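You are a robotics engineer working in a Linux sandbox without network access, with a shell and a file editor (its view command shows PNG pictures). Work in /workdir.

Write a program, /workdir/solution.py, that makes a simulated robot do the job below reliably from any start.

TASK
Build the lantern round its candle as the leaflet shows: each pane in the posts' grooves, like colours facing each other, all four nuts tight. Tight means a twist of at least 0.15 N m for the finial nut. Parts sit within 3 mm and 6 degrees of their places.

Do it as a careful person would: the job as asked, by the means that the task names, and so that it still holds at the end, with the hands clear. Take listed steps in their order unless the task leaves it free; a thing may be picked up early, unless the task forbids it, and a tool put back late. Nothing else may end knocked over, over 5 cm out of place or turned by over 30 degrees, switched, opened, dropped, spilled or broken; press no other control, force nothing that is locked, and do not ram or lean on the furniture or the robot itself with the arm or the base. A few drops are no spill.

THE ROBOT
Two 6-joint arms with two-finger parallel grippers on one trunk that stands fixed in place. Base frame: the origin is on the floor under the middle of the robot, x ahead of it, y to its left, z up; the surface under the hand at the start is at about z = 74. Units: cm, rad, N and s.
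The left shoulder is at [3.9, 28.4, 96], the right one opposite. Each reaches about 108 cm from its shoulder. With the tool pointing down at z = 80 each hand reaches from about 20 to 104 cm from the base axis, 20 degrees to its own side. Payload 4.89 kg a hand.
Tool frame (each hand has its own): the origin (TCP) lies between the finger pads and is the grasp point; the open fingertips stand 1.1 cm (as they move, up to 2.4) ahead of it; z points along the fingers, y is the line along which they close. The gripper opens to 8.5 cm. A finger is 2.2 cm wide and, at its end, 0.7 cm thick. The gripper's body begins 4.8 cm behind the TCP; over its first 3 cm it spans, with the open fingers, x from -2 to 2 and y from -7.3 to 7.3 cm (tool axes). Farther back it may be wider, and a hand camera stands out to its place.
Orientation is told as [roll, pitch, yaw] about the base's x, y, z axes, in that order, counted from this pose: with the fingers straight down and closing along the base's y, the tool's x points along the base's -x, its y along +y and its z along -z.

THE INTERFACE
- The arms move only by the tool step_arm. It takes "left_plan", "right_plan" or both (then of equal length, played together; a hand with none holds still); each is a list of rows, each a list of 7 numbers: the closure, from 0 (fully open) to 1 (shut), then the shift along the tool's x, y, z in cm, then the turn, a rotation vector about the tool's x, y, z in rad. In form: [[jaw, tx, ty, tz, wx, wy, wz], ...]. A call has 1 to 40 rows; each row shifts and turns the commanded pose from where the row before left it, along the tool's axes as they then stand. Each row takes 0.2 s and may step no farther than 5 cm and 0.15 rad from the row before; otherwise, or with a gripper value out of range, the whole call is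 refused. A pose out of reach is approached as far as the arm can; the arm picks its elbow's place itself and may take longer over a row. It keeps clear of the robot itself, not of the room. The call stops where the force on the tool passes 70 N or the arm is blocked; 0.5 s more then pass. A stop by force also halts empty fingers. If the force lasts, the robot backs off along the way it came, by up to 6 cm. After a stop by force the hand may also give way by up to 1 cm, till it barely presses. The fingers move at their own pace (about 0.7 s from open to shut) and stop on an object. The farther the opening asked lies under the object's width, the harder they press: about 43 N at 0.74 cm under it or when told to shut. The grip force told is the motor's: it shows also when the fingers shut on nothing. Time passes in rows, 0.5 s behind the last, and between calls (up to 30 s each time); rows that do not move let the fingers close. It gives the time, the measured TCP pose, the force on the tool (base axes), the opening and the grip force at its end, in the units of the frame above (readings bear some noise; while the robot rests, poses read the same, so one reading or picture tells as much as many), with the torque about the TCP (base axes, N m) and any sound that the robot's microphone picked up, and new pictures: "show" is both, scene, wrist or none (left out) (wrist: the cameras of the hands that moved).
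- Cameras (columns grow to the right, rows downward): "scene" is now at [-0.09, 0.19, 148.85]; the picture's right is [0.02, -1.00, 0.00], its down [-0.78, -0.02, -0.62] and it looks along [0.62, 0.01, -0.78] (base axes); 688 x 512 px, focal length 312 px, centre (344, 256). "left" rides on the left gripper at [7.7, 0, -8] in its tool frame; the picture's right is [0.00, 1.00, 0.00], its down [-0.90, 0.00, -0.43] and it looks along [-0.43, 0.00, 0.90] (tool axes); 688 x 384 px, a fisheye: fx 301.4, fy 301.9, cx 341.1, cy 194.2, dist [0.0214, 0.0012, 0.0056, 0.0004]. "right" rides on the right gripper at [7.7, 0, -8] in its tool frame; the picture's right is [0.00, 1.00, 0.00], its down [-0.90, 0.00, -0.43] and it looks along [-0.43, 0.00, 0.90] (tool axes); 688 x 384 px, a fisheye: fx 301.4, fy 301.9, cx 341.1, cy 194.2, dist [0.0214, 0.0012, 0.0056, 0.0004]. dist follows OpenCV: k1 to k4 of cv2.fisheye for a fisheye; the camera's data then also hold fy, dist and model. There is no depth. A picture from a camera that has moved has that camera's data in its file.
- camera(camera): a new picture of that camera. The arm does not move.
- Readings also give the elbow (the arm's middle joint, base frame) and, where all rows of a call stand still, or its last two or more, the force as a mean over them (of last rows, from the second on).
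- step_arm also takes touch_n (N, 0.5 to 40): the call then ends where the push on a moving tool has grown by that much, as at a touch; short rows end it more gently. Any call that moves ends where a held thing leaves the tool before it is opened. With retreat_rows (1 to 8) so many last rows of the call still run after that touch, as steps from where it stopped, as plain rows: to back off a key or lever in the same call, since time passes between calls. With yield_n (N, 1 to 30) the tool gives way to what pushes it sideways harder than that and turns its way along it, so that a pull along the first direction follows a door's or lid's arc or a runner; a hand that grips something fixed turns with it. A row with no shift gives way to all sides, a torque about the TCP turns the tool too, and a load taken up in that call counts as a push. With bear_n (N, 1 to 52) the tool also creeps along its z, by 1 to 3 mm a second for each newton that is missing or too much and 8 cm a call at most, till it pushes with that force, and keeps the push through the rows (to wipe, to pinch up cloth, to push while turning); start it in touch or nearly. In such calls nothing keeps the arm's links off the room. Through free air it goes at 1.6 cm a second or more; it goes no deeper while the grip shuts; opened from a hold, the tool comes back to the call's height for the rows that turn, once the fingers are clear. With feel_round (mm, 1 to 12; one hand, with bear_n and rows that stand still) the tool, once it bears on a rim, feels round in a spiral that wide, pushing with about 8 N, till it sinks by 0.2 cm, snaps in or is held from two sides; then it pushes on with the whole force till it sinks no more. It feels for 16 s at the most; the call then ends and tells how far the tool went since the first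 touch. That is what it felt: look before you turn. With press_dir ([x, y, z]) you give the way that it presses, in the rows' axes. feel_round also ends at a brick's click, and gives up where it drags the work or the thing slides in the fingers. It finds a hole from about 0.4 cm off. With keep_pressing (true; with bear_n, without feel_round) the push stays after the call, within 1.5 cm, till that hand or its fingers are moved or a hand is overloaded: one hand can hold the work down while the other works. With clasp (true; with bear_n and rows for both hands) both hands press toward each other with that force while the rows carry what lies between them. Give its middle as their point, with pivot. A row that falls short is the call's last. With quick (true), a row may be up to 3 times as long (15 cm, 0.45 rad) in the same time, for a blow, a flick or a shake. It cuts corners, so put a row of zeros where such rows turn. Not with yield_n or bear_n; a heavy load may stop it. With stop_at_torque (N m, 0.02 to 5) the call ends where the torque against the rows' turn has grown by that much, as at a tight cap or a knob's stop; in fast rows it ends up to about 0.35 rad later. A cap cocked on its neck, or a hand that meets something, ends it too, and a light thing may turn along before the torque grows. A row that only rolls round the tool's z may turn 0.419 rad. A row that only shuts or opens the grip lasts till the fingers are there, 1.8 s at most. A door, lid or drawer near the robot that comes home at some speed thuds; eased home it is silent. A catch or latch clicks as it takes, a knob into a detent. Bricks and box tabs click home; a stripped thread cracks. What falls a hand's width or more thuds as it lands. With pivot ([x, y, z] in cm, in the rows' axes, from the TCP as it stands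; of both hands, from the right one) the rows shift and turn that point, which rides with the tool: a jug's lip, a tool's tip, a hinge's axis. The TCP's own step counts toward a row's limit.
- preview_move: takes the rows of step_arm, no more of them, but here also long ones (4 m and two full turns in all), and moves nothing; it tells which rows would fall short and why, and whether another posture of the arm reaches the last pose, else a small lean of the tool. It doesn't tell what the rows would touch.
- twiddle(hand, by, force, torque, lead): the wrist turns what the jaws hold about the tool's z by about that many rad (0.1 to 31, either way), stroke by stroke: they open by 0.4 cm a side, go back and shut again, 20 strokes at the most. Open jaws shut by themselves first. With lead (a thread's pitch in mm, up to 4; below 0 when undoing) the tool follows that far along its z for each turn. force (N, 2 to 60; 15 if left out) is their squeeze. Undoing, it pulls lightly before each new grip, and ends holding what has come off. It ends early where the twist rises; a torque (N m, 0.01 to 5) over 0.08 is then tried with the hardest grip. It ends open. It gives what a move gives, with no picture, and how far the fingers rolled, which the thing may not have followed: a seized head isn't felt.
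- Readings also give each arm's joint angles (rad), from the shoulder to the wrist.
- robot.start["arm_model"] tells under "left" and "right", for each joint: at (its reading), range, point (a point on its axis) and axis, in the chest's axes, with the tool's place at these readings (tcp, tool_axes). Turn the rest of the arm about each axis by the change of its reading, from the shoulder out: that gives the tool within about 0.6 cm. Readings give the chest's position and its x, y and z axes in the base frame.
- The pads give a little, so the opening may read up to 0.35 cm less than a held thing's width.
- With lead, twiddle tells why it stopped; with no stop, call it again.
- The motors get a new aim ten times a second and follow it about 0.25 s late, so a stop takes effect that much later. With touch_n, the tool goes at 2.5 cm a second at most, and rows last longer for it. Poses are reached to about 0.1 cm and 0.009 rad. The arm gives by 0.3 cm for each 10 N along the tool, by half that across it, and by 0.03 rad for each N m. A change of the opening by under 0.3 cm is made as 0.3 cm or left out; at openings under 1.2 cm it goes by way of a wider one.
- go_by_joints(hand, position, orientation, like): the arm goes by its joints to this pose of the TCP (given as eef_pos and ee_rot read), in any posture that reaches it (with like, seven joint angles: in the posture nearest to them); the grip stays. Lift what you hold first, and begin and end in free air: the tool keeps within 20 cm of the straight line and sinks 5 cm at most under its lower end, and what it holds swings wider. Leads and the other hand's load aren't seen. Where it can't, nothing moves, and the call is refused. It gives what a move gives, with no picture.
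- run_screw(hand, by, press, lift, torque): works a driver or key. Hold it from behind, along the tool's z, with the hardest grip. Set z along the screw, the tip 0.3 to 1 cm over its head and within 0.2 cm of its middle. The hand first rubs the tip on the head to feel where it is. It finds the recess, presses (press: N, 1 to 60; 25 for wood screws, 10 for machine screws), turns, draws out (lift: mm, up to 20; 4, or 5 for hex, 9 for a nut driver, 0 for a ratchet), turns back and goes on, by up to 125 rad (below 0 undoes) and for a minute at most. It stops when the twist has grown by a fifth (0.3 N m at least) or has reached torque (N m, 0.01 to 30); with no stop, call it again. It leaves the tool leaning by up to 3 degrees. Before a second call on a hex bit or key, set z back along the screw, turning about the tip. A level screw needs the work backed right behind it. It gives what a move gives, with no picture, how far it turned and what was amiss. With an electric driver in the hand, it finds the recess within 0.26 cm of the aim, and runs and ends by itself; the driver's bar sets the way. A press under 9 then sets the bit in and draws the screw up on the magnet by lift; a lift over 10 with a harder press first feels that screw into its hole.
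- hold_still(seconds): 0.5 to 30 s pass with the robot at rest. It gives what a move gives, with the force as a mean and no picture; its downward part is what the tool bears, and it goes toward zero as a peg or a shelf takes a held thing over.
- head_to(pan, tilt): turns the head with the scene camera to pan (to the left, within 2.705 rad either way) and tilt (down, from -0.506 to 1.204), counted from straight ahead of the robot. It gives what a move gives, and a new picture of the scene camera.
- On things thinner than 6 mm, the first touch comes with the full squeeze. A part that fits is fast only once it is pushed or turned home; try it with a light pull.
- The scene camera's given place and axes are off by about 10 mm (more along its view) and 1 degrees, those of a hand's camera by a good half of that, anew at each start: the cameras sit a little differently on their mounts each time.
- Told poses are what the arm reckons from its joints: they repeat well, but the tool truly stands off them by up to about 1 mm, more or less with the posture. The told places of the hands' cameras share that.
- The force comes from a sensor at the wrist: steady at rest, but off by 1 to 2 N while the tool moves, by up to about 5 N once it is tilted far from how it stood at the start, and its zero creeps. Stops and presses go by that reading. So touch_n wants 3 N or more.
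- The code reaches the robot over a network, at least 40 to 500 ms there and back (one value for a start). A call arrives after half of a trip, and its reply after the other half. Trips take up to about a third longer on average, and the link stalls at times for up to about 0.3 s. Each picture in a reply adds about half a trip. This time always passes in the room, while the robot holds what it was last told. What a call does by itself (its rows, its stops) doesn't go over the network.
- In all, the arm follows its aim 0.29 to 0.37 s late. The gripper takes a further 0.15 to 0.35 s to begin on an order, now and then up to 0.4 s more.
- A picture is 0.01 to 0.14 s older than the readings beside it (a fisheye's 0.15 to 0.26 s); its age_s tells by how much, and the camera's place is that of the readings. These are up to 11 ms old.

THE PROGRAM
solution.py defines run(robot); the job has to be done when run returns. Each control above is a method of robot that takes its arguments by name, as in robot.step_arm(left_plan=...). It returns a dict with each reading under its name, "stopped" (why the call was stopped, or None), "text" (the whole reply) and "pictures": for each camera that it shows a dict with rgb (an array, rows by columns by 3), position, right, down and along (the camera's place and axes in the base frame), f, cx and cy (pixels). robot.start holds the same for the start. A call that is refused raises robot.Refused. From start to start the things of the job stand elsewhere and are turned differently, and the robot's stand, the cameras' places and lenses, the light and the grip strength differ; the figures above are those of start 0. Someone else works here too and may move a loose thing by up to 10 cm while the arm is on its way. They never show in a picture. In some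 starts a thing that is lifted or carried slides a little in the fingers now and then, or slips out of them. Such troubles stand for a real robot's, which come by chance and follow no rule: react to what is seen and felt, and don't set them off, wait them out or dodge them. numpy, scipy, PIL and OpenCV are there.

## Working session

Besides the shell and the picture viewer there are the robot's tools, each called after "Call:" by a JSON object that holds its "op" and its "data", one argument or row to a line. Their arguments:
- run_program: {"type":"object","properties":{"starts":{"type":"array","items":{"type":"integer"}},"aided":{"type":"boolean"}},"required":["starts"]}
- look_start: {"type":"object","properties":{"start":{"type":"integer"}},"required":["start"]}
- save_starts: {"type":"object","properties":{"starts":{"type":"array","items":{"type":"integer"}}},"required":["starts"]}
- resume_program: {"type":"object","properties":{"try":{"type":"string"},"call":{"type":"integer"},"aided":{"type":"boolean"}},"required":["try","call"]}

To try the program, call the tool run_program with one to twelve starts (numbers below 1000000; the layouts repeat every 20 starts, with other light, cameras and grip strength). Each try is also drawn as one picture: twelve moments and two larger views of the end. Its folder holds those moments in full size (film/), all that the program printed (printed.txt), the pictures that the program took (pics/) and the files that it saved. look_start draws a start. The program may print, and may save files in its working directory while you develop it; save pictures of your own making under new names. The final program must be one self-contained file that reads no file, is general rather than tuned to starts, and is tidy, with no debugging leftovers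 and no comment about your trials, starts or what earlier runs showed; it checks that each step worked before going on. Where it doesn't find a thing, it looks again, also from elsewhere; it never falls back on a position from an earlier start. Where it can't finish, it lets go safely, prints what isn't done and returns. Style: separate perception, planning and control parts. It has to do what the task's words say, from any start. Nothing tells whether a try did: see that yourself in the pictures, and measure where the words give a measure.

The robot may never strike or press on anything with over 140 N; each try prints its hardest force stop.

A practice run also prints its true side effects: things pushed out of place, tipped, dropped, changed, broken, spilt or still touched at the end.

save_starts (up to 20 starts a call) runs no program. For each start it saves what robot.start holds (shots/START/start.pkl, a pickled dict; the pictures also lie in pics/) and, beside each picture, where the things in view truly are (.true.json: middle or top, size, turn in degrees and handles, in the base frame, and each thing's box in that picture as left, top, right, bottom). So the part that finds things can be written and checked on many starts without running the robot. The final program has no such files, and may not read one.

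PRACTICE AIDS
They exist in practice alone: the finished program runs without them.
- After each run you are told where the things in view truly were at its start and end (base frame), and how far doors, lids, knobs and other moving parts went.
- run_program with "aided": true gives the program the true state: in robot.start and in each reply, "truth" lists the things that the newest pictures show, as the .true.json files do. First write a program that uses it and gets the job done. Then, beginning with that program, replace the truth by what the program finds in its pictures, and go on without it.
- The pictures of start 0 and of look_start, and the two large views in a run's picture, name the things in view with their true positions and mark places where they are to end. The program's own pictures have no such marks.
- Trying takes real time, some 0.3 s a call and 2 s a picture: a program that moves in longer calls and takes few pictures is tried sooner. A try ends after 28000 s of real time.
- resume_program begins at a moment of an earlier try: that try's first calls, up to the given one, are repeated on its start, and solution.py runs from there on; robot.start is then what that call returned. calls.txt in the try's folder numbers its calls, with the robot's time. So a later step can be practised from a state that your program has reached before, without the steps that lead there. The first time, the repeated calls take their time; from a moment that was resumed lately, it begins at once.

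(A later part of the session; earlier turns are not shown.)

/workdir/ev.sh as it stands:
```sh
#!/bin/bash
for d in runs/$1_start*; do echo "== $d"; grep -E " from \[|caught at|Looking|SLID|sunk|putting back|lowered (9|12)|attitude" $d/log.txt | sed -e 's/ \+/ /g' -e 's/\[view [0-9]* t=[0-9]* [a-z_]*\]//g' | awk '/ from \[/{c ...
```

Call:
{"op": "run_program", "data": {
  "starts": [73,81,82,83]
}}

```text
start 73: the program ran to its end; ended at 1575 s after 787 calls; force stops 0; side effects: none; picture: runs/037_start73/film.png
truly, at the start (base frame, cm): lantern candle middle [93.0, -30.5, 76.9], turned -36.0 degrees; grooved post middle [84.4, 19.1, 80.9], turned -93.0 degrees; grooved post middle [84.0, 12.5, 80.9], turned -93.0 degrees; grooved post middle [91.0, 18.8, 80.9], turned -93.0 degrees; grooved post middle [90.6, 12.2, 80.9], turned -93.0 degrees; amber pane middle [80.9, -24.0, 80.2], turned -26.0 degrees; violet pane middle [75.6, -34.7, 80.2], turned -26.0 degrees; amber pane middle [79.1, -27.6, 80.2], turned -26.0 degrees; violet pane middle [77.4, -31.2, 80.2], turned -26.0 degrees; lantern roof middle [63.4, 18.4, 76.1], turned -70.0 degrees; finial nut middle [66.5, -2.5, 75.1], turned -25.0 degrees; finial nut middle [101.5, -41.0, 75.1], turned -133.0 degrees; finial nut middle [61.2, -23.1, 75.1], turned 98.0 degrees; finial nut middle [93.0, -13.8, 75.1], turned -3.0 degrees; pane rack middle [78.2, -29.4, 75.7], turned -116.0 degrees
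truly, at the end (base frame, cm): grooved post middle [75.7, -12.6, 80.7], turned 0.0 degrees; grooved post middle [86.2, -12.8, 80.7], turned 90.0 degrees; grooved post middle [75.8, -2.3, 80.7], turned -90.0 degrees; grooved post middle [86.1, -2.2, 80.7], turned -180.0 degrees; violet pane middle [81.0, -12.7, 80.6], turned -1.0 degrees; amber pane middle [75.8, -7.5, 80.6], turned -90.0 degrees; violet pane middle [81.0, -2.3, 80.6], turned 0.0 degrees; lantern roof middle [80.9, -7.5, 88.3], turned -90.0 degrees; finial nut middle [86.2, -2.3, 87.6], turned 108.0 degrees; finial nut middle [86.1, -12.7, 87.6], turned -5.0 degrees; finial nut middle [75.7, -12.7, 87.6], turned -112.0 degrees; finial nut middle [75.8, -2.3, 87.6], turned -25.0 degrees
Looking again: the violet pane left the right hand.
Looking again: the nut left the right hand.
The lantern is built, and its four nuts are tight.

start 81: the program ran to its end; ended at 1419 s after 697 calls; force stops 0; side effects: none; picture: runs/037_start81/film.png
truly, at the start (base frame, cm): lantern candle middle [56.6, -4.7, 76.9], turned 125.0 degrees; grooved post middle [83.0, 24.0, 80.9], turned -98.0 degrees; grooved post middle [82.0, 17.4, 80.9], turned -98.0 degrees; grooved post middle [89.5, 23.0, 80.9], turned -98.0 degrees; grooved post middle [88.5, 16.5, 80.9], turned -98.0 degrees; amber pane middle [74.2, -17.3, 80.2], turned 4.0 degrees; violet pane middle [75.1, -29.2, 80.2], turned 4.0 degrees; amber pane middle [74.5, -21.2, 80.2], turned 4.0 degrees; violet pane middle [74.8, -25.2, 80.2], turned 4.0 degrees; lantern roof middle [67.8, 20.9, 76.1], turned 129.0 degrees; finial nut middle [48.5, -27.4, 75.1], turned 151.0 degrees; finial nut middle [84.8, -37.8, 75.1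], turned -156.0 degrees; finial nut middle [85.8, -15.9, 75.1], turned 52.0 degrees; finial nut middle [71.0, -34.9, 75.1], turned 69.0 degrees; lantern base middle [76.0, -2.5, 80.7], turned -90.0 degrees; pane rack middle [74.6, -23.2, 75.7], turned -86.0 degrees
truly, at the end (base frame, cm): grooved post middle [70.9, -7.6, 80.7], turned 0.0 degrees; grooved post middle [81.2, -7.6, 80.7], turned 90.0 degrees; grooved post middle [81.2, 2.8, 80.7], turned -180.0 degrees; grooved post middle [70.8, 2.8, 80.7], turned -90.0 degrees; amber pane middle [70.8, -2.4, 80.6], turned 90.0 degrees; violet pane middle [76.0, 2.8, 80.6], turned 0.0 degrees; violet pane middle [76.0, -7.6, 80.6], turned 0.0 degrees; lantern roof middle [76.1, -2.4, 88.3], turned 90.0 degrees; finial nut middle [81.2, -7.7, 87.6], turned -110.0 degrees; finial nut middle [70.8, -7.7, 87.6], turned -25.0 degrees; finial nut middle [81.2, 2.7, 87.6], turned -174.0 degrees; finial nut middle [70.8, 2.7, 87.6], turned 119.0 degrees
Looking again: the nut isn't where it was seen.
The lantern is built, and its four nuts are tight.

start 82: the program ran to its end; ended at 1596 s after 691 calls; force stops 0; side effects: none; picture: runs/037_start82/film.png
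truly, at the start (base frame, cm): lantern candle middle [52.8, 16.5, 76.9], turned 7.0 degrees; grooved post middle [73.6, 34.0, 80.9], turned -108.0 degrees; grooved post middle [71.5, 27.7, 80.9], turned -108.0 degrees; grooved post middle [79.9, 31.9, 80.9], turned -108.0 degrees; grooved post middle [77.8, 25.6, 80.9], turned -108.0 degrees; amber pane middle [75.4, -3.3, 80.2], turned 16.0 degrees; violet pane middle [78.8, -14.8, 80.2], turned 16.0 degrees; amber pane middle [76.5, -7.2, 80.2], turned 16.0 degrees; violet pane middle [77.7, -11.0, 80.2], turned 16.0 degrees; lantern roof middle [49.4, 31.4, 76.1], turned -133.0 degrees; finial nut middle [60.6, 18.2, 75.1], turned 79.0 degrees; finial nut middle [87.3, -8.4, 75.1], turned 3.0 degrees; finial nut middle [82.8, 3.9, 75.1], turned 102.0 degrees; finial nut middle [82.4, 15.2, 75.1], turned 27.0 degrees; peg board middle [75.7, 29.8, 75.5], turned -108.0 degrees; pane rack middle [77.1, -9.1, 75.7], turned -74.0 degrees
truly, at the end (base frame, cm): grooved post middle [65.7, 7.4, 80.7], turned 0.0 degrees; grooved post middle [76.1, 7.3, 80.7], turned 89.0 degrees; grooved post middle [76.2, 17.6, 80.7], turned -180.0 degrees; grooved post middle [65.8, 17.8, 80.7], turned -90.0 degrees; amber pane middle [65.7, 12.5, 80.6], turned 89.0 degrees; violet pane middle [71.0, 7.4, 80.6], turned 0.0 degrees; amber pane middle [76.1, 12.5, 80.6], turned 89.0 degrees; lantern roof middle [70.9, 12.5, 88.3], turned -91.0 degrees; finial nut middle [76.1, 7.3, 87.6], turned 169.0 degrees; finial nut middle [65.7, 7.3, 87.6], turned 95.0 degrees; finial nut middle [76.2, 17.7, 87.6], turned -164.0 degrees; finial nut middle [65.8, 17.7, 87.6], turned 66.0 degrees
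Looking again: the nut left the left hand.
The lantern is built, and its four nuts are tight.

start 83: the program ran to its end; ended at 1830 s after 786 calls; force stops 0; side effects: none; picture: runs/037_start83/film.png
truly, at the start (base frame, cm): lantern candle middle [56.4, -2.1, 76.9], turned 109.0 degrees; grooved post middle [72.4, 22.3, 80.9], turned -61.0 degrees; grooved post middle [75.6, 16.5, 80.9], turned -61.0 degrees; grooved post middle [78.1, 25.5, 80.9], turned -61.0 degrees; grooved post middle [81.4, 19.8, 80.9], turned -61.0 degrees; amber pane middle [83.6, -14.8, 80.2], turned 4.0 degrees; violet pane middle [84.4, -26.7, 80.2], turned 4.0 degrees; amber pane middle [83.9, -18.7, 80.2], turned 4.0 degrees; violet pane middle [84.1, -22.7, 80.2], turned 4.0 degrees; lantern roof middle [54.0, 12.1, 76.1], turned 97.0 degrees; finial nut middle [63.3, -11.4, 75.1], turned 150.0 degrees; finial nut middle [71.0, -15.7, 75.1], turned 100.0 degrees; finial nut middle [66.0, -24.1, 75.1], turned 55.0 degrees; finial nut middle [56.9, -23.5, 75.1], turned -170.0 degrees; peg board middle [76.9, 21.0, 75.5], turned -61.0 degrees; lantern base middle [76.0, -2.5, 80.7], turned -90.0 degrees
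truly, at the end (base frame, cm): grooved post middle [81.1, -7.7, 80.7], turned 91.0 degrees; grooved post middle [70.8, -7.8, 80.7], turned -1.0 degrees; grooved post middle [70.7, 2.7, 80.7], turned -91.0 degrees; grooved post middle [81.2, 2.7, 80.7], turned -180.0 degrees; amber pane middle [70.8, -2.7, 80.6], turned 90.0 degrees; violet pane middle [75.8, 2.6, 80.6], turned 0.0 degrees; violet pane middle [75.9, -7.8, 80.6], turned 1.0 degrees; lantern roof middle [75.9, -2.5, 88.3], turned 90.0 degrees; finial nut middle [70.8, 2.6, 87.6], turned 114.0 degrees; finial nut middle [81.2, 2.6, 87.6], turned -166.0 degrees; finial nut middle [70.8, -7.8, 87.6], turned 117.0 degrees; finial nut middle [81.2, -7.8, 87.6], turned -128.0 degrees
Looking again: the nut left the right hand.
The lantern is built, and its four nuts are tight.
```

```bash
cd /workdir && grep -H "calibration" runs/037_start*/log.txt | cut -c1-260; ./ev.sh 037
```

```text
runs/037_start73/log.txt:      calibration left 0.9531123686337915 [81.026 -7.492 74.098  0.     0.     0.001] [81.033 -7.496 73.985  0.     0.    -0.   ] [-0.314  0.573  0.243 -0.001 -0.011 -0.009]
runs/037_start73/log.txt:      calibration right 0.9685489635453896 [80.946 -7.35  73.873  0.     0.     0.002] [80.94  -7.354 73.985  0.     0.     0.002] [ 0.507 -0.084  0.327  0.004  0.002 -0.003]
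runs/037_start81/log.txt:      calibration left 0.9627092846270928 [76.044 -2.469 74.072  0.     0.    -0.   ] [76.046 -2.471 74.017  0.     0.    -0.001] [ 0.589  0.284 -1.34   0.004  0.001  0.003]
runs/037_start81/log.txt:      calibration right 0.9704225352112676 [76.031 -2.541 73.962  0.     0.     0.   ] [76.028 -2.541 74.017  0.     0.     0.   ] [ 0.401  0.373  1.121  0.001  0.01  -0.002]
runs/037_start82/log.txt:      calibration left 0.9633587786259542 [70.96  12.488 74.055  0.     0.     0.   ] [70.96  12.487 74.038  0.     0.     0.   ] [ 0.432 -0.482  0.473 -0.005 -0.001 -0.006]
runs/037_start82/log.txt:      calibration right 0.9763513513513513 [70.917 12.542 74.021  0.     0.     0.   ] [70.916 12.542 74.038  0.     0.     0.   ] [ 0.101  0.252 -0.657 -0.01   0.004  0.002]
runs/037_start83/log.txt:      calibration left 0.9627942293090357 [75.994 -2.457 74.009  0.     0.    -0.   ] [75.995 -2.457 74.002  0.     0.    -0.   ] [ 0.259 -0.037 -1.312  0.007  0.003  0.006]
runs/037_start83/log.txt:      calibration right 0.9799570508231925 [76.06  -2.482 73.995  0.     0.    -0.   ] [76.06  -2.482 74.002  0.     0.    -0.   ] [-0.073 -0.048  0.595 -0.001  0.003 -0.014]
== runs/037_start73
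    right amber pane t=511.8 |  SLID amber pane: 1.00 0.47
    right violet pane t=570.1 | Looking again: the violet pane left the right hand.
    right violet pane t=723.7 caught x1  caught at [ 0. 0. 0. 10.86]
    right nut from t=1023.8 | Looking again: the nut left the right hand.
== runs/037_start81
    right nut from t=713.9 | Looking again: the nut isn't where it was seen.
    right nut from t=1261.4 |  SLID nut: 0.97 0.13
== runs/037_start82
    left nut from t=179.0 | Looking again: the nut left the left hand.
    right violet pane t=702.4 caught x4  caught at [ 0. 0.05 -0.05 10.97]
    left nut from t=1440.0 |  SLID nut: 0.92 0.16
== runs/037_start83
    left post from t=374.3 |  lowered 9 -0.02 [-1.4 1.1 0.6]
    right violet pane t=843.1 caught x22  caught at [ 0. -0.05 -0.05 11. ]
    right nut from t=1191.3 |  attitude 0.88 0.66 0.76
    right nut from t=1375.3 | Looking again: the nut left the right hand.
    right nut from t=1375.3 |  attitude 0.88 0.69 0.77
```

View /workdir/runs/037_start73/film.png

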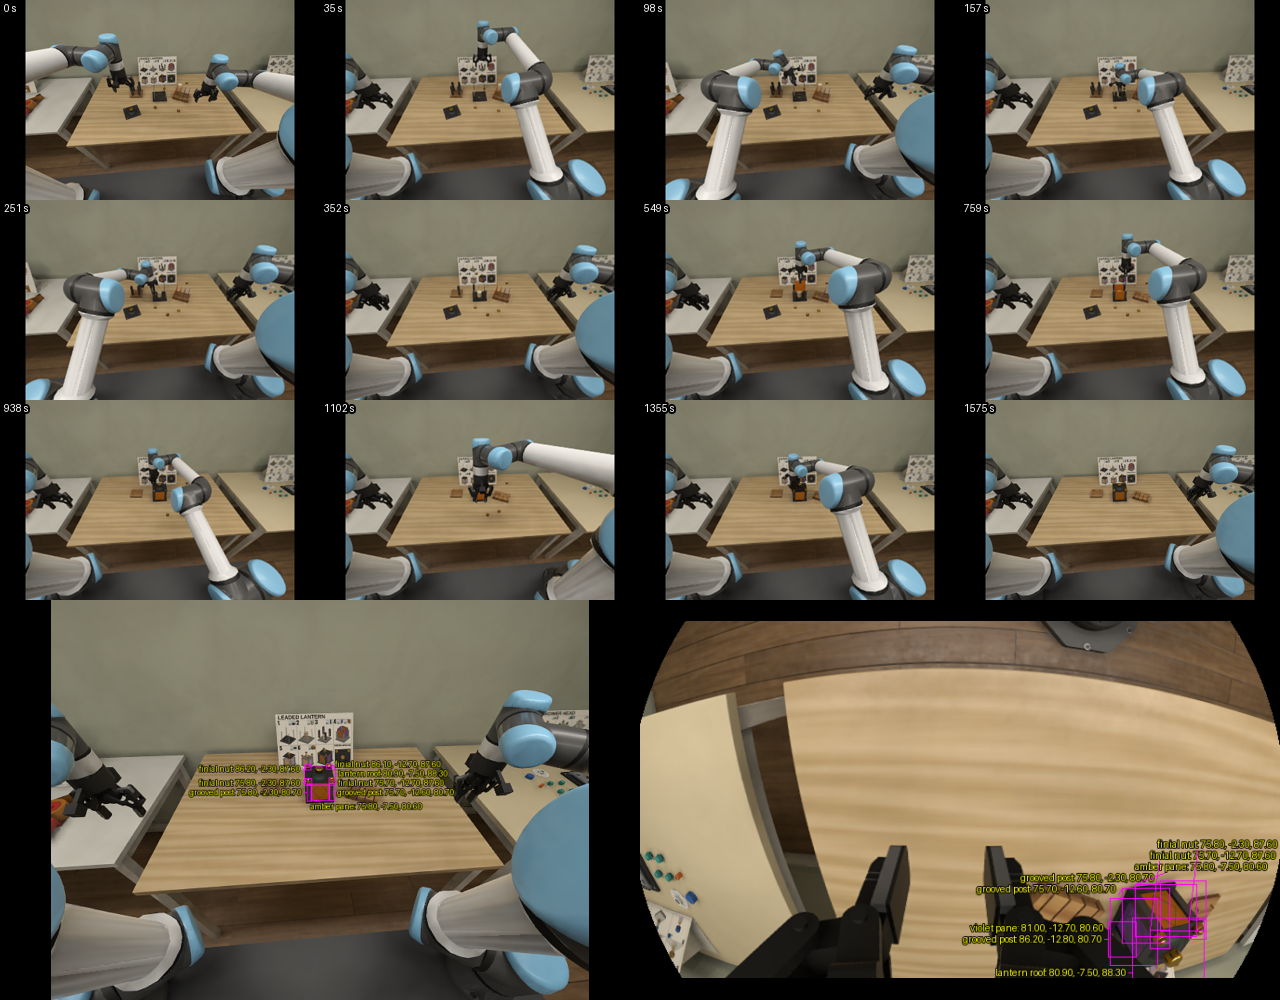

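```bash
cd /workdir && grep -n "t=843.1" -A40 runs/037_start83/log.txt | cut -c1-230; grep -n "t=702.4" -A14 runs/037_start82/log.txt | cut -c1-230
```

```text
107:   t=843.1 right violet pane from [ 84.239 -22.764] yaw 0.06 tilt 0.0 to [-0.  -5.2  1.2]
108-   [view 72 t=848 locate_lantern]   [view 73 t=854 locate_lantern]   [view 74 t=859 locate_lantern]      located right: 1075 0.84 [-0.006  0.007  0.   ] False
109-   [view 75 t=867 pick_up]      standing violet pane: 0.97 [-0.006 -0.092 -0.004 -0.001]
110-   [view 76 t=882 hover]      held violet pane: 0.99 0.06
111-      lantern: 413 0.89 [-0.021 -0.013  0.004]
112-      caught at [ 0.  0.  0. 11.]
113-      caught at [ 0.   -0.05 -0.05 11.  ]
114-      lowered 6 0.01 [-0.8  0.   1.6]
115-   [view 77 t=931 locate_lantern]   [view 78 t=936 locate_lantern]   [view 79 t=942 locate_lantern]      located right: 1073 0.79 [ 0.016 -0.002  0.002] True
116-   [view 80 t=944 confirm]      standing violet pane: 1.00 [ 0.001 -0.102 -0.002  0.009]
117-      seated [ 0.001 -0.102  0.009]
118-   [view 81 t=953 locate_lantern]   [view 82 t=958 locate_lantern]   [view 83 t=964 locate_lantern]      located right: 989 0.82 [-0.012 -0.005 -0.001] False
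119-      turns [ 0.051 -0.164 -0.683  0.137]
120-   [view 84 t=980 views_of]      standing roof: 1.00 [0.045 0.18  0.    0.016]
121-   t=979.7 left roof from [54.026 12.184] yaw 0.12 tilt 0.0 to [ 0.   0.  12.2]
122-   [view 85 t=985 pick_up]      standing roof: 0.99 [-0.003 -0.022  0.     0.001]
123-   [view 86 t=1002 hover]      held roof: 0.90 0.04
124-      spin 0.90 0.09
125-      lantern: 104 0.92 [0.01  0.007 0.002]
126-   [view 87 t=1013 confirm]      standing roof: 0.84 [-0.026  0.011  0.     0.003]
127-      seated [-0.026  0.011  0.003]
128-   [view 88 t=1028 views_of]      nut stands 1.0
129-   t=1028.0 right nut from [ 71.104 -15.632] yaw 0.79 tilt 0.0 to [ 5.2  5.2 12.5]
130-   [view 89 t=1034 pick_up]      standing nut: 1.00 [-0.012  0.017  0.     0.   ]
131-   [view 90 t=1050 hover]      held nut: 0.91 0.05
132-      lantern: 162 0.92 [-0.081  0.083 -0.007]
133-      nut touch [81.197  2.743 87.112]
134-      stroke 5.2 [81.2   2.69 89.72] [-0.6 -0.7  3.1] -0.02 2.52 None
135-      pull True [81.2   2.69 89.72] [-0.8 -0.3 -0.1]
136-      seated [0. 0. 0.]
137-      stroke 5.2 [81.22  2.76 89.1 ] [-0.3  0.3  2.8] 0.01 2.48 None
138-      stroke 5.21 [81.21  2.75 89.08] [0.2 2.6 1.5] 0.0 2.59 None
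139-      stroke 5.2 [81.23  2.72 89.08] [-0.3 -0.6  2.9] 0.0 2.52 None
140-      stroke 5.2 [81.23  2.73 89.12] [0.4 2.7 2.9] 0.02 2.52 None
141-      stroke 5.2 [81.24  2.77 89.02] [ 0.1 -0.9  0.1] -0.05 2.59 None
142-      stroke 5.2 [81.17  2.68 89.08] [-0.6 -0.6  2.5] 0.0 2.42 None
143-      stroke 1.71 [81.18  2.69 89.14] [ 0.6 -0.6  0.6] -0.14 2.55 stopped in row 6 (right hand): the torque grew by the amount asked; the commanded pose is now the measured one
144-      tighten -0.06      tighten 0.09      tighten 0.13      tighten 0.16      tighten 0.19      tighten 0.25      tighten 0.25      tighten 0.3
145-      turned 38.128
146-   [view 91 t=1191 views_of]      nut stands 1.0
147-   t=1191.3 right nut from [ 66.048 -24.122] yaw 1.31 tilt 0.0 to [-5.2 -5.2 12.5]
99:   t=702.4 right violet pane from [ 78.701 -14.608] yaw 0.28 tilt 0.0 to [-0.  -5.2  1.2]
100-   [view 82 t=708 locate_lantern]   [view 83 t=713 locate_lantern]   [view 84 t=718 locate_lantern]      located right: 1131 0.82 [-0.014 -0.009 -0.   ] False
101-   [view 85 t=725 pick_up]      standing violet pane: 0.88 [ 0.014 -0.079 -0.006  0.   ]
102-   [view 86 t=739 hover]      held violet pane: 0.81 0.02
103-      lantern: 454 0.91 [0.045 0.034 0.001]
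104-      caught at [ 0.    0.    0.   10.96]
105-      caught at [ 0.   -0.05 -0.05 10.97]
106-      caught at [ 0.   -0.05  0.05 11.01]
107-      caught at [ 0.    0.05 -0.05 10.97]
108-      lowered 6 0.01 [-0.2  0.8  1.2]
109-   [view 87 t=788 locate_lantern]   [view 88 t=793 locate_lantern]   [view 89 t=798 locate_lantern]      located right: 1123 0.77 [-0.016 -0.004  0.001] True
110-   [view 90 t=802 confirm]      standing violet pane: 0.98 [-0.001  0.045  0.002  0.017]
111-      seated [-0.001  0.045  0.017]
112-   [view 91 t=810 views_of]      standing violet pane: 0.96 [-0.008  0.162  0.007 -0.031]
113-   t=809.9 right violet pane from [ 77.587 -10.784] yaw 0.28 tilt 0.2 to [0.  5.2 1.2]
```

```bash
cd /workdir && cat src/a_geometry.py src/e_control.py src/f_screw.py
```

```text
"""Builds the leaded lantern: candle, posts, panes, roof and nuts, in the leaflet's order.

Units are cm, rad and N. A pose is a 4 x 4 matrix. A part's own frame has its
origin in the middle of its foot, with z up.
"""
from collections import Counter
from dataclasses import dataclass, replace
from functools import cache, partial
from itertools import product

import cv2
import numpy as np
from scipy.ndimage import gaussian_filter1d
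from scipy.spatial.transform import Rotation

# =============================================================================
# The kit, the hand and geometry helpers
# =============================================================================

QUARTER = np.pi / 2
UP = np.array([0, 0, 1.0])

BASE_HALF, BASE_FLOOR, BASE_RIM = 6.9, 1.2, 1.1
RING_INNER, RING_OUTER, RING_TOP = 2.32, 2.61, 1.85
ROD_OFFSET, ROD_RADIUS, ROD_TOP = 5.2, 0.3, 13.4
CANDLE_RADIUS, CANDLE_BRIM, CANDLE_HEIGHT = 2.2, 2.17, 5.45
POST_HALF, POST_HEIGHT, BORE_RADIUS = 1.0, 11.0, 0.35
GROOVE_PLAY = 0.11
PANE_HALF, PANE_SKIN, PANE_HEIGHT, PANE_BEVEL = 4.5, 0.15, 10.8, 0.2
ROOF_HALF, ROOF_PLATE = 6.6, 0.3
DOME_RADIUS, DOME_BRIM = 3.55, 1.1
KNOB_RADIUS, KNOB_BRIM, KNOB_TOP = 1.8, 4.0, 4.2
NUT_RADIUS, NUT_COLLAR, NUT_HEIGHT = 1.3, 1.3, 2.2
CAP_RADIUS, CAP_BRIM = 0.82, 1.75
NUT_TIPPED = (-0.68, 0.98)          # slope and middle's height of a nut that rests on collar and cap
BOARD_HALF, BOARD_TOP, PEG_TOP, PEG_OFFSET = 6.0, 1.4, 3.0, 3.3
RACK_HALF, RACK_FLOOR, RACK_TOP, RACK_SLOTS = (5.0, 8.0), 0.8, 3.4, (-6, -2, 2, 6)
LEAFLET_HALF, LEAFLET_DEPTH, LEAFLET_HEIGHT = 21.0, 19.3, 26.5

FULL_OPENING = 8.5
FINGERS_DOWN = np.diag([-1.0, 1.0, -1.0])


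def pose(position=(0, 0, 0), axes=None):
    result = np.eye(4)
    result[:3, 3] = position
    if axes is not None:
        result[:3, :3] = axes
    return result


def rotation(vector):
    return cv2.Rodrigues(np.asarray(vector, float))[0]


def rotation_vector(axes):
    return Rotation.from_matrix(axes[:3, :3]).as_rotvec()


def upright(position, yaw=0.0):
    return pose(position, rotation([0, 0, yaw]))


def lying(position, yaw, slope=0.0):
    """A toppled part's frame: its y is level, and its z points toward yaw and rises by slope."""
    return pose(position, rotation([0, 0, yaw]) @ rotation([0, QUARTER - slope, 0]))


def tool_pose(position, yaw=0.0, tilt=0.0):
    """Fingers down, turned by yaw, and leaning away from the hand's camera by tilt."""
    return pose(position, rotation([0, 0, yaw]) @ rotation([0, -tilt, 0]) @ FINGERS_DOWN)


def inverse(frame):
    return pose(-frame[:3, :3].T @ frame[:3, 3], frame[:3, :3].T)


def carry_points(frame, points):
    return np.asarray(points, float) @ frame[:3, :3].T + frame[:3, 3]


def shifted(frame, offset):
    return pose(frame[:3, 3] + offset, frame[:3, :3])


def raised(frame, height):
    return shifted(frame, [0, 0, height])


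def at_height(frame, z):
    return raised(frame, z - frame[2, 3])


def nudged(frame, step):
    """The frame shifted by step[:3] and turned by step[3:], both in its own axes."""
    return frame @ pose(step[:3], rotation(step[3:]))


def yaw_of(frame):
    """The turn about the vertical, read from the y axis so that it also suits a leaning tool."""
    return np.arctan2(-frame[0, 1], frame[1, 1])


def lean_of(frame):
    return np.arccos(min(1.0, abs(frame[2, 2])))


def wrapped(angle, period=2 * np.pi):
    return (angle + period / 2) % period - period / 2


def gap(first, second):
    """The distance between two frames, seen from above."""
    return float(np.hypot(*(first[:2, 3] - second[:2, 3])))


def corner_shift(first, second):
    """How far the farthest of the rods' places shifts between two frames."""
    rods = corners(ROD_OFFSET)
    return float(np.linalg.norm(carry_points(first, rods) - carry_points(second, rods), axis=1).max())


@dataclass
class Solid:
    """A block that stands on its frame, with its upright edges rounded by radius."""
    frame: np.ndarray
    half: tuple
    height: float
    radius: float = 0.0

    @property
    def top(self):
        rises = self.frame[2]
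        return (rises[3] + max(0, self.height * rises[2])
                + np.abs(rises[:2]) @ self.half + self.radius * np.hypot(*rises[:2]))

    def moved(self, frame):
        return Solid(frame @ self.frame, self.half, self.height, self.radius)

    def distance(self, points):
        """How far each point lies outside; below zero within."""
        local = carry_points(inverse(self.frame), points)
        flat = np.abs(local[..., :2]) - self.half
        side = np.linalg.norm(np.maximum(flat, 0), axis=-1) + np.minimum(flat.max(-1), 0) - self.radius
        end = np.abs(local[..., 2] - self.height / 2) - self.height / 2
        return np.hypot(np.maximum(side, 0), np.maximum(end, 0)) + np.minimum(np.maximum(side, end), 0)

    def hides(self, eye, points):
        """Which points lie behind the solid, seen from the eye."""
        back, half = inverse(self.frame @ pose([0, 0, self.height / 2])), np.add(self.half, 0.9 * self.radius)
        return crosses_box(carry_points(back, eye), carry_points(back, points), np.append(half, self.height / 2))

    def skin(self, spacing=0.7):
        """Points all over the surface."""
        spans = [(-half - self.radius, half + self.radius) for half in self.half] + [(0, self.height)]
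        axes = [np.linspace(low, high, int(np.ceil((high - low) / spacing)) + 1) for low, high in spans]
        points = np.stack(np.meshgrid(*axes, indexing="ij"), -1)
        outer = np.ones(points.shape[:3], bool)
        outer[1:-1, 1:-1, 1:-1] = False
        points = points[outer]
        core = np.clip(points[:, :2], np.negative(self.half), self.half)
        out = points[:, :2] - core
        points[:, :2] = core + out * np.minimum(1, self.radius / (np.linalg.norm(out, axis=1, keepdims=True) + 1e-9))
        return carry_points(self.frame, points)


def crosses_box(start, ends, half):
    """Whether each line from start to an end passes through the box of these half sizes round the origin."""
    way = ends - start
    way = np.where(np.abs(way) < 1e-9, 1e-9, way)
    first, second = (-half - start) / way, (half - start) / way
    enter, leave = np.minimum(first, second).max(-1), np.maximum(first, second).min(-1)
    return (enter < leave) & (enter < 1) & (leave > 0)


def block(half_x, half_y, height, foot=(0, 0, 0)):
    return Solid(pose(foot), (half_x, half_y), height)


def cylinder(radius, height, foot=(0, 0, 0)):
    return Solid(pose(foot), (0, 0), height, radius)


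def corners(offset):
    return [(x * offset, y * offset, 0) for x, y in ((1, 1), (-1, 1), (-1, -1), (1, -1))]


SHAPES = {
    "base": [block(BASE_HALF, BASE_HALF, BASE_FLOOR), *(cylinder(ROD_RADIUS, ROD_TOP, at) for at in corners(ROD_OFFSET))],
    "candle": [cylinder(CANDLE_RADIUS, CANDLE_HEIGHT)],
    "post": [block(POST_HALF, POST_HALF, POST_HEIGHT)],
    "pane": [block(PANE_HALF, PANE_SKIN, PANE_HEIGHT)],
    "roof": [block(ROOF_HALF, ROOF_HALF, ROOF_PLATE), cylinder(DOME_RADIUS, DOME_BRIM), cylinder(KNOB_RADIUS, KNOB_TOP)],
    "nut": [cylinder(NUT_RADIUS, NUT_HEIGHT)],
    "board": [block(BOARD_HALF, BOARD_HALF, BOARD_TOP), *(cylinder(ROD_RADIUS, PEG_TOP, at) for at in corners(PEG_OFFSET))],
    "rack": [block(*RACK_HALF, RACK_TOP)],
    "leaflet": [block(3, LEAFLET_HALF, np.hypot(LEAFLET_DEPTH, LEAFLET_HEIGHT), (3, 0, 0))
                .moved(pose(axes=rotation([0, np.arctan2(LEAFLET_DEPTH, LEAFLET_HEIGHT), 0])))],
}
PLATES = ("base", "board", "rack", "roof")


@dataclass(eq=False)
class Thing:
    kind: str
    pose: np.ndarray
    colour: str = ""

    @property
    def name(self):
        return f"{self.colour} {self.kind}".strip()

    @property
    def solids(self):
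        return [solid.moved(self.pose) for solid in SHAPES[self.kind]]

    @property
    def top(self):
        return max(solid.top for solid in self.solids)

    @property
    def toppled(self):
        return self.pose[2, 2] < np.cos(0.15)

    def end_for_end(self):
        return Thing(self.kind, self.pose @ pose(SHAPES[self.kind][0].height * UP, rotation([np.pi, 0, 0])))


def table_under(things):
    return next(thing.pose[2, 3] for thing in things if thing.kind == "base")


def ground_under(things, point):
    """The height of the table, or of the plate that lies on it or over it at this point."""
    plates = [thing.solids[0] for thing in things if thing.kind in PLATES]
    return max([table_under(things)] + [plate.top for plate in plates
                                        if plate.distance([*point[:2], plate.top - 0.1]) < 0])


def fingertip(opening):
    """How far the fingertips stand ahead of the TCP."""
    return 1.1 + 5.4 * (np.sqrt(1 - ((opening / 2 - 0.5) / 5.715) ** 2) - 0.755)


def hand_boxes(opening):
    """The gripper as (middle, half sizes) boxes in the tool frame."""
    tip, half = fingertip(opening), opening / 2
    boxes = [((0, 0, -6.3), (2.0, 7.3 - 0.15 * (FULL_OPENING - opening), 1.5))]
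    for side in (-1, 1):
        boxes.append(((0, side * (half + 0.4), tip - 1.0), (1.1, 0.4, 1.0)))
        boxes.append(((0, side * (half + 0.7), tip - 3.0), (1.15, 0.7, 1.0)))
        boxes.append(((0, side * (half + 1.9), (tip - 8.6) / 2), (1.9, 1.6, (tip + 1.0) / 2)))
    return [(np.array(middle, float), np.array(size)) for middle, size in boxes]


_PITCH = np.radians(25.5)
NOMINAL_MOUNT = pose([7.7, 0, -8], np.array([[0, 1, 0],
                                             [-np.cos(_PITCH), 0, -np.sin(_PITCH)],
                                             [-np.sin(_PITCH), 0, np.cos(_PITCH)]]).T)
from d_plan import *
# =============================================================================
# Control: one arm
# =============================================================================


class Setback(Exception):
    """A step didn't work out, and is to be tried anew after a fresh look."""


class Arm:
    """Moves one hand through poses, grips, and takes the hand's pictures."""

    STILL = [0.0] * 6

    def __init__(self, robot, side):
        self.robot, self.side = robot, side
        self.reach = Reach(robot.start, side)
        self.mount, self.wood = NOMINAL_MOUNT, None
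        self.reading = robot.start
        self.aim = self.pose
        self.jaw = 0.0
        self.held = None            # the thing in the fingers, posed in the tool's frame

    @property
    def pose(self):
        axes = Rotation.from_euler("xyz", self.reading[self.side + "_ee_rot"]).as_matrix()
        return pose(self.reading[self.side + "_eef_pos"], axes @ FINGERS_DOWN)

    @property
    def opening(self):
        return self.reading[self.side + "_width"]

    @property
    def force(self):
        return np.array(self.reading.get(self.side + "_mean force", self.reading[self.side + "_ft_force"]))

    @property
    def twist(self):
        return self.reading[self.side + "_moment"][2]

    @property
    def wrist_angle(self):
        return self.reading[self.side + "_joint angles"][-1]

    @property
    def load_pose(self):
        return self.pose @ self.held.pose

    def height_over(self, goal):
        """How far the load's foot is above the goal."""
        return self.load_pose[2, 3] - goal[2, 3]

    def send(self, rows, **options):
        """Plays rows. Returns why the call was stopped, or None."""
        plan = [[float(value) for value in (self.jaw, *row)] for row in rows]
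        self.reading = self.robot.step_arm(**{self.side + "_plan": plan}, **options)
        self.aim = self.pose
        self.check_hold()
        return self.reading["stopped"]

    def check_hold(self):
        if self.held and self.opening < HANDLING[self.held.kind].width[0] - 0.03:
            name, self.held = self.held.name, None
            raise Setback(f"the {name} left the {self.side} hand")

    def follow(self, *targets, stride=4.0, **options):
        """Goes through the targets. Returns why it stopped early, or None."""
        frames = [self.aim]
        for target in targets:
            frames += self.reach.path(frames[-1], target, stride)
        steps = [inverse(before) @ after for before, after in zip(frames, frames[1:])]
        rows = [[*step[:3, 3], *rotation_vector(step)] for step in steps] + [self.STILL] * 2
        for first in range(0, len(rows), 40):
            stopped = self.send(rows[first:first + 40], **options)
            if stopped:
                return stopped
        self.aim = frames[-1]
        return None

    def move(self, *targets, stride=4.0):
        """Goes through free air."""
        for _ in range(3):
            stopped = self.follow(*targets, stride=stride)
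            if stopped:
                raise Setback(f"the {self.side} hand was stopped: {stopped}")
            miss = inverse(self.aim) @ self.pose
            if np.linalg.norm(miss[:3, 3]) < 0.12 and np.linalg.norm(rotation_vector(miss)) < 0.012:
                return
            self.aim, targets = self.pose, targets[-1:]
        if np.linalg.norm(miss[:3, 3]) > 0.5:
            raise Setback(f"the {self.side} hand fell short of its aim")

    def travel(self, target, height):
        """Goes up to the height, across, and down to the target."""
        ends = [self.reach.within(at_height(frame, max(height, frame[2, 3])), SPARE_REACH) for frame in (self.aim, target)]
        self.move(*[frame for frame, end in zip(ends, (self.aim, target)) if frame[2, 3] > end[2, 3] + 0.05], target)

    def feel(self, target, force=5.0, stride=0.45):
        """Goes slowly to the target. True if it touched something on the way."""
        return self.follow(target, stride=stride, touch_n=force) is not None

    def centre_load(self, goal):
        """Takes out what the arm missed in landing, so that the load's foot is right over the goal."""
        for _ in range(3):
            foot = upright(self.load_pose[:3, 3], yaw_of(self.load_pose))
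            wanted = upright([*goal[:2, 3], foot[2, 3]], yaw_of(goal))
            if gap(foot, wanted) < 0.035 and abs(yaw_of(inverse(foot) @ wanted)) < 0.005:
                return
            self.follow(wanted @ inverse(foot) @ self.aim)

    def grip(self, opening):
        aim, self.jaw = self.aim, float(np.clip(1 - opening / FULL_OPENING, 0, 1))
        if not self.send([self.STILL]):
            self.aim = aim

    def release(self, opening):
        self.held = None
        self.grip(opening)

    def look(self):
        picture = self.robot.camera(camera=self.side)["pictures"][self.side]
        view = View(picture, self.pose[:3, 3], self.mount, self.opening)
        view.wood = self.wood
        return view

    def loaded(self, view):
        """The view, with what the hand's load hides left out."""
        view.load = [solid.moved(view.tool) for solid in self.held.solids] if self.held else []
        return view
from e_control import *
# =============================================================================
# Control: screwing a nut on
# =============================================================================


class Screwing:
    """Screws one nut down its rod, stroke by stroke, and counts how far it has turned."""

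    WOUND_UP, ROLL_STEP, STROKE_STEPS = 2.5, 0.4, 13
    PITCH, LEAST_TURN = 0.1, 30.0
    SNUG, TIGHT, TIGHT_ENOUGH = 0.12, 0.3, 0.22
    CLEAR = 3.4

    def __init__(self, arm):
        self.arm, self.turned = arm, 0.0

    def wound_up(self, position):
        """The upright tool at this position, with the wrist turned back for a stroke."""
        return self.arm.reach.upright_tool(position, self.WOUND_UP)

    def stroke(self, lead=0.0, **options):
        """Turns clockwise as far as the wrist goes. True if the twist stopped it."""
        arm, before = self.arm, self.arm.wrist_angle
        row = [0, 0, lead * self.ROLL_STEP / (2 * np.pi), 0, 0, self.ROLL_STEP]
        stopped = arm.send([row] * self.STROKE_STEPS + [arm.STILL], stop_at_torque=self.SNUG, **options)
        print("      stroke", round(arm.wrist_angle - before, 2), arm.pose[:3, 3], arm.force, arm.twist, arm.opening, stopped) #DBG
        self.turned += abs(arm.wrist_angle - before)
        return stopped is not None

    def start(self):
        """Lowers the nut from just over the rod's tip, gives it a first turn, and tries it with a light pull."""
        arm, self.turned = self.arm, 0.0
        if not arm.feel(raised(arm.aim, -1.0), 3, 0.1):
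            raise Setback("the nut didn't meet its rod")
        print("      nut touch", arm.load_pose[:3, 3]) #DBG
        self.stroke(bear_n=3)
        arm.move(raised(arm.aim, 0.1))
        caught = arm.feel(raised(arm.aim, 0.4), 3, 0.05)
        print("      pull", caught, arm.pose[:3, 3], arm.force) #DBG
        if not caught:
            raise Setback("the nut hasn't caught its thread")

    def grip_anew(self, tool):
        """Lets go of the nut, turns to the tool pose and grips again. Returns the twist read with open fingers."""
        arm = self.arm
        arm.release(self.CLEAR)
        back = arm.reach.unwound_yaw(tool) - arm.reach.unwound_yaw(arm.pose)
        count = int(abs(back) / self.ROLL_STEP) + 1
        arm.send([[0, 0, 0, 0, 0, -back / count]] * count + [arm.STILL])
        arm.move(tool)
        idle = arm.twist
        arm.grip(0)
        if arm.opening < HANDLING["nut"].width[0]:
            raise Setback("the nut isn't on its rod")
        return idle

    def tighten(self, position):
        """Turns on in small steps. True once the nut holds against the twist; pads that slip round it give less."""
        arm = self.arm
        idle = self.grip_anew(arm.reach.upright_tool(position, 1.5))
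        for step in range(30):
            arm.send([[0, 0, 0, 0, 0, 0.03]] * 2 + [arm.STILL] * 2)
            print("      tighten", round(arm.twist - idle, 2), end="") #DBG
            if abs(arm.twist - idle) >= (self.TIGHT if step < 14 else self.TIGHT_ENOUGH):
                return True
        return False

    def finish(self, position):
        """Runs the nut down, with the TCP at the position, tightens it and lets go."""
        for _ in range(14):
            self.grip_anew(self.wound_up(position))
            if self.stroke(self.PITCH) and self.turned > self.LEAST_TURN and self.tighten(position):
                print("\n      turned", self.turned) #DBG
                self.arm.release(self.CLEAR)
                return
        raise Setback("the nut doesn't come tight")
```

```bash
cd /workdir && sed -n 28,107p runs/037_start83/log.txt | cut -c1-200
```

```text
      seated [-0.036 -0.037 -0.033]
   [view 32 t=272 views_of]      standing post: 1.00 [ 0.157 -0.022  0.    -0.012]
      grooves 1.41
   t=272.3 left post from [78.105 25.568] yaw -2.63 tilt 0.0 to [-5.2  5.2  1.2]
   [view 33 t=276 pick_up]      standing post: 1.00 [-0.004  0.016  0.    -0.002]
   [view 34 t=290 hover]      held post: 0.99 0.01
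      lantern: 227 0.94 [ 0.014  0.018 -0.   ]
      lowered 6 -0.02 [-0.1  0.6  0.6]
   [view 35 t=320 confirm]      standing post: 0.95 [-0.016  0.008  0.    -0.   ]
      seated [-0.016  0.008 -0.   ]
   [view 36 t=329 views_of]      standing post: 1.00 [ 0.062  0.068  0.    -0.012]
      grooves 0.88
   t=328.9 left post from [75.562 16.582] yaw -1.06 tilt 0.0 to [-5.2 -5.2  1.2]
   [view 37 t=332 pick_up]      standing post: 1.00 [ 0.032  0.013  0.    -0.001]
   [view 38 t=348 hover]      held post: 1.00 0.07
      lantern: 272 0.84 [-0.019 -0.014 -0.   ]
      lowered 6 -0.01 [-0.5  0.4  0.1]
   [view 39 t=368 confirm]      standing post: 0.88 [-0.048 -0.028  0.     0.026]
      seated [-0.048 -0.028  0.026]
   [view 40 t=374 views_of]      standing post: 1.00 [ 0.154  0.075  0.    -0.008]
      grooves 0.88
   t=374.3 left post from [72.338 22.349] yaw -2.63 tilt 0.2 to [ 5.2 -5.2  1.2]
   [view 41 t=381 pick_up]      standing post: 1.00 [ 0.025  0.006  0.    -0.005]
   [view 42 t=398 hover]      held post: 0.94 0.03
      lantern: 278 0.93 [-0.003 -0.028  0.   ]
      lowered 6 0.93 [ 2.7  0.5 -1. ]
      lowered 9 -0.02 [-1.4  1.1  0.6]
   [view 43 t=425 confirm]      standing post: 0.98 [ 0.065  0.084  0.    -0.007]
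      seated [ 0.065  0.084 -0.007]
   [view 44 t=439 views_of]      standing amber pane: 1.00 [0.031 0.286 0.002 0.01 ]
   t=438.8 right amber pane from [ 83.972 -18.676] yaw 0.06 tilt 0.0 to [ 5.2 -0.   1.2]
   [view 45 t=444 locate_lantern]   [view 46 t=449 locate_lantern]   [view 47 t=455 locate_lantern]      located right: 1398 0.88 [-0.014  0.013  0.001] False
   [view 48 t=462 pick_up]      standing amber pane: 1.00 [-0.029 -0.078 -0.006  0.002]
   [view 49 t=477 hover]      held amber pane: 1.00 0.03
      lantern: 513 0.88 [ 0.017 -0.007  0.001]
      caught at [ 0.    0.    0.   11.01]
      lowered 6 -0.01 [-0.2 -0.2  0.9]
   [view 50 t=520 locate_lantern]   [view 51 t=525 locate_lantern]   [view 52 t=531 locate_lantern]      located right: 1388 0.86 [ 0.005 -0.011 -0.002] True
   [view 53 t=533 confirm]      standing amber pane: 0.98 [-0.001 -0.096 -0.006 -0.01 ]
      seated [-0.001 -0.096 -0.01 ]
   [view 54 t=542 views_of]      standing amber pane: 0.86 [0.053 0.21  0.004 0.012]
   t=542.4 right amber pane from [ 83.683 -14.661] yaw 0.06 tilt 0.0 to [-5.2  0.   1.2]
   [view 55 t=548 locate_lantern]   [view 56 t=553 locate_lantern]   [view 57 t=559 locate_lantern]      located right: 1293 0.87 [0.002 0.    0.002] False
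   [view 58 t=566 pick_up]      standing amber pane: 1.00 [ 0.    -0.11  -0.01  -0.002]
   [view 59 t=581 hover]      held amber pane: 0.96 0.01
      lantern: 461 0.85 [ 0.     0.036 -0.002]
      lowered 6 -0.0 [-0.3 -0.1  1.2]
   [view 60 t=604 confirm]      standing amber pane: 1.00 [ 0.     0.022 -0.001  0.001]
      seated [0.    0.022 0.001]
   [view 61 t=610 views_of]      standing violet pane: 0.98 [-0.     0.061  0.01   0.012]
   t=609.9 right violet pane from [ 84.455 -26.586] yaw 0.06 tilt 0.0 to [0.  5.2 1.2]
   [view 62 t=615 locate_lantern]   [view 63 t=620 locate_lantern]   [view 64 t=626 locate_lantern]      located right: 1176 0.87 [-0.02  0.01  0.  ] False
   [view 65 t=635 pick_up]      standing violet pane: 0.93 [0.    0.051 0.005 0.   ]
   [view 66 t=651 hover]      held violet pane: 0.95 0.05
      lantern: 455 0.85 [ 0.023 -0.01  -0.001]
      caught at [ 0.    0.    0.   10.98]
      caught at [ 0.   -0.05 -0.05 10.98]
      caught at [ 0.   -0.05  0.05 10.97]
      caught at [ 0.    0.05 -0.05 11.01]
      caught at [ 0.    0.05  0.05 10.83]
      caught at [ 0.   -0.1   0.   10.99]
      caught at [ 0.    0.1   0.   10.99]
      caught at [ 0.    0.   -0.1  11.01]
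      caught at [ 0.   0.   0.1 11. ]
      caught at [ 0.   -0.15 -0.05 11.  ]
      caught at [ 0.   -0.15  0.05 11.02]
      caught at [ 0.    0.15 -0.05 11.01]
      caught at [ 0.    0.15  0.05 10.98]
      caught at [ 0.   -0.1  -0.1  10.98]
      caught at [ 0.  -0.1  0.1 11. ]
      caught at [ 0.    0.1  -0.1  10.99]
      caught at [ 0.    0.1   0.1  10.96]
      caught at [ 0.   -0.2   0.   10.99]
      caught at [ 0.    0.2   0.   10.99]
      lowered 6 -0.0 [ 3.6 -0.1  0.7]
   [view 67 t=820 locate_lantern]   [view 68 t=826 locate_lantern]   [view 69 t=831 locate_lantern]      located right: 1172 0.81 [ 0.007 -0.017  0.001] True
   [view 70 t=834 confirm]      standing violet pane: 1.00 [-0.    -0.077 -0.004 -0.001]
      seated [-0.    -0.077 -0.001]
   [view 71 t=843 views_of]      standing violet pane: 0.96 [ 0.083 -0.311 -0.011  0.01 ]
   t=843.1 right violet pane from [ 84.239 -22.764] yaw 0.06 tilt 0.0 to [-0.  -5.2  1.2]
```

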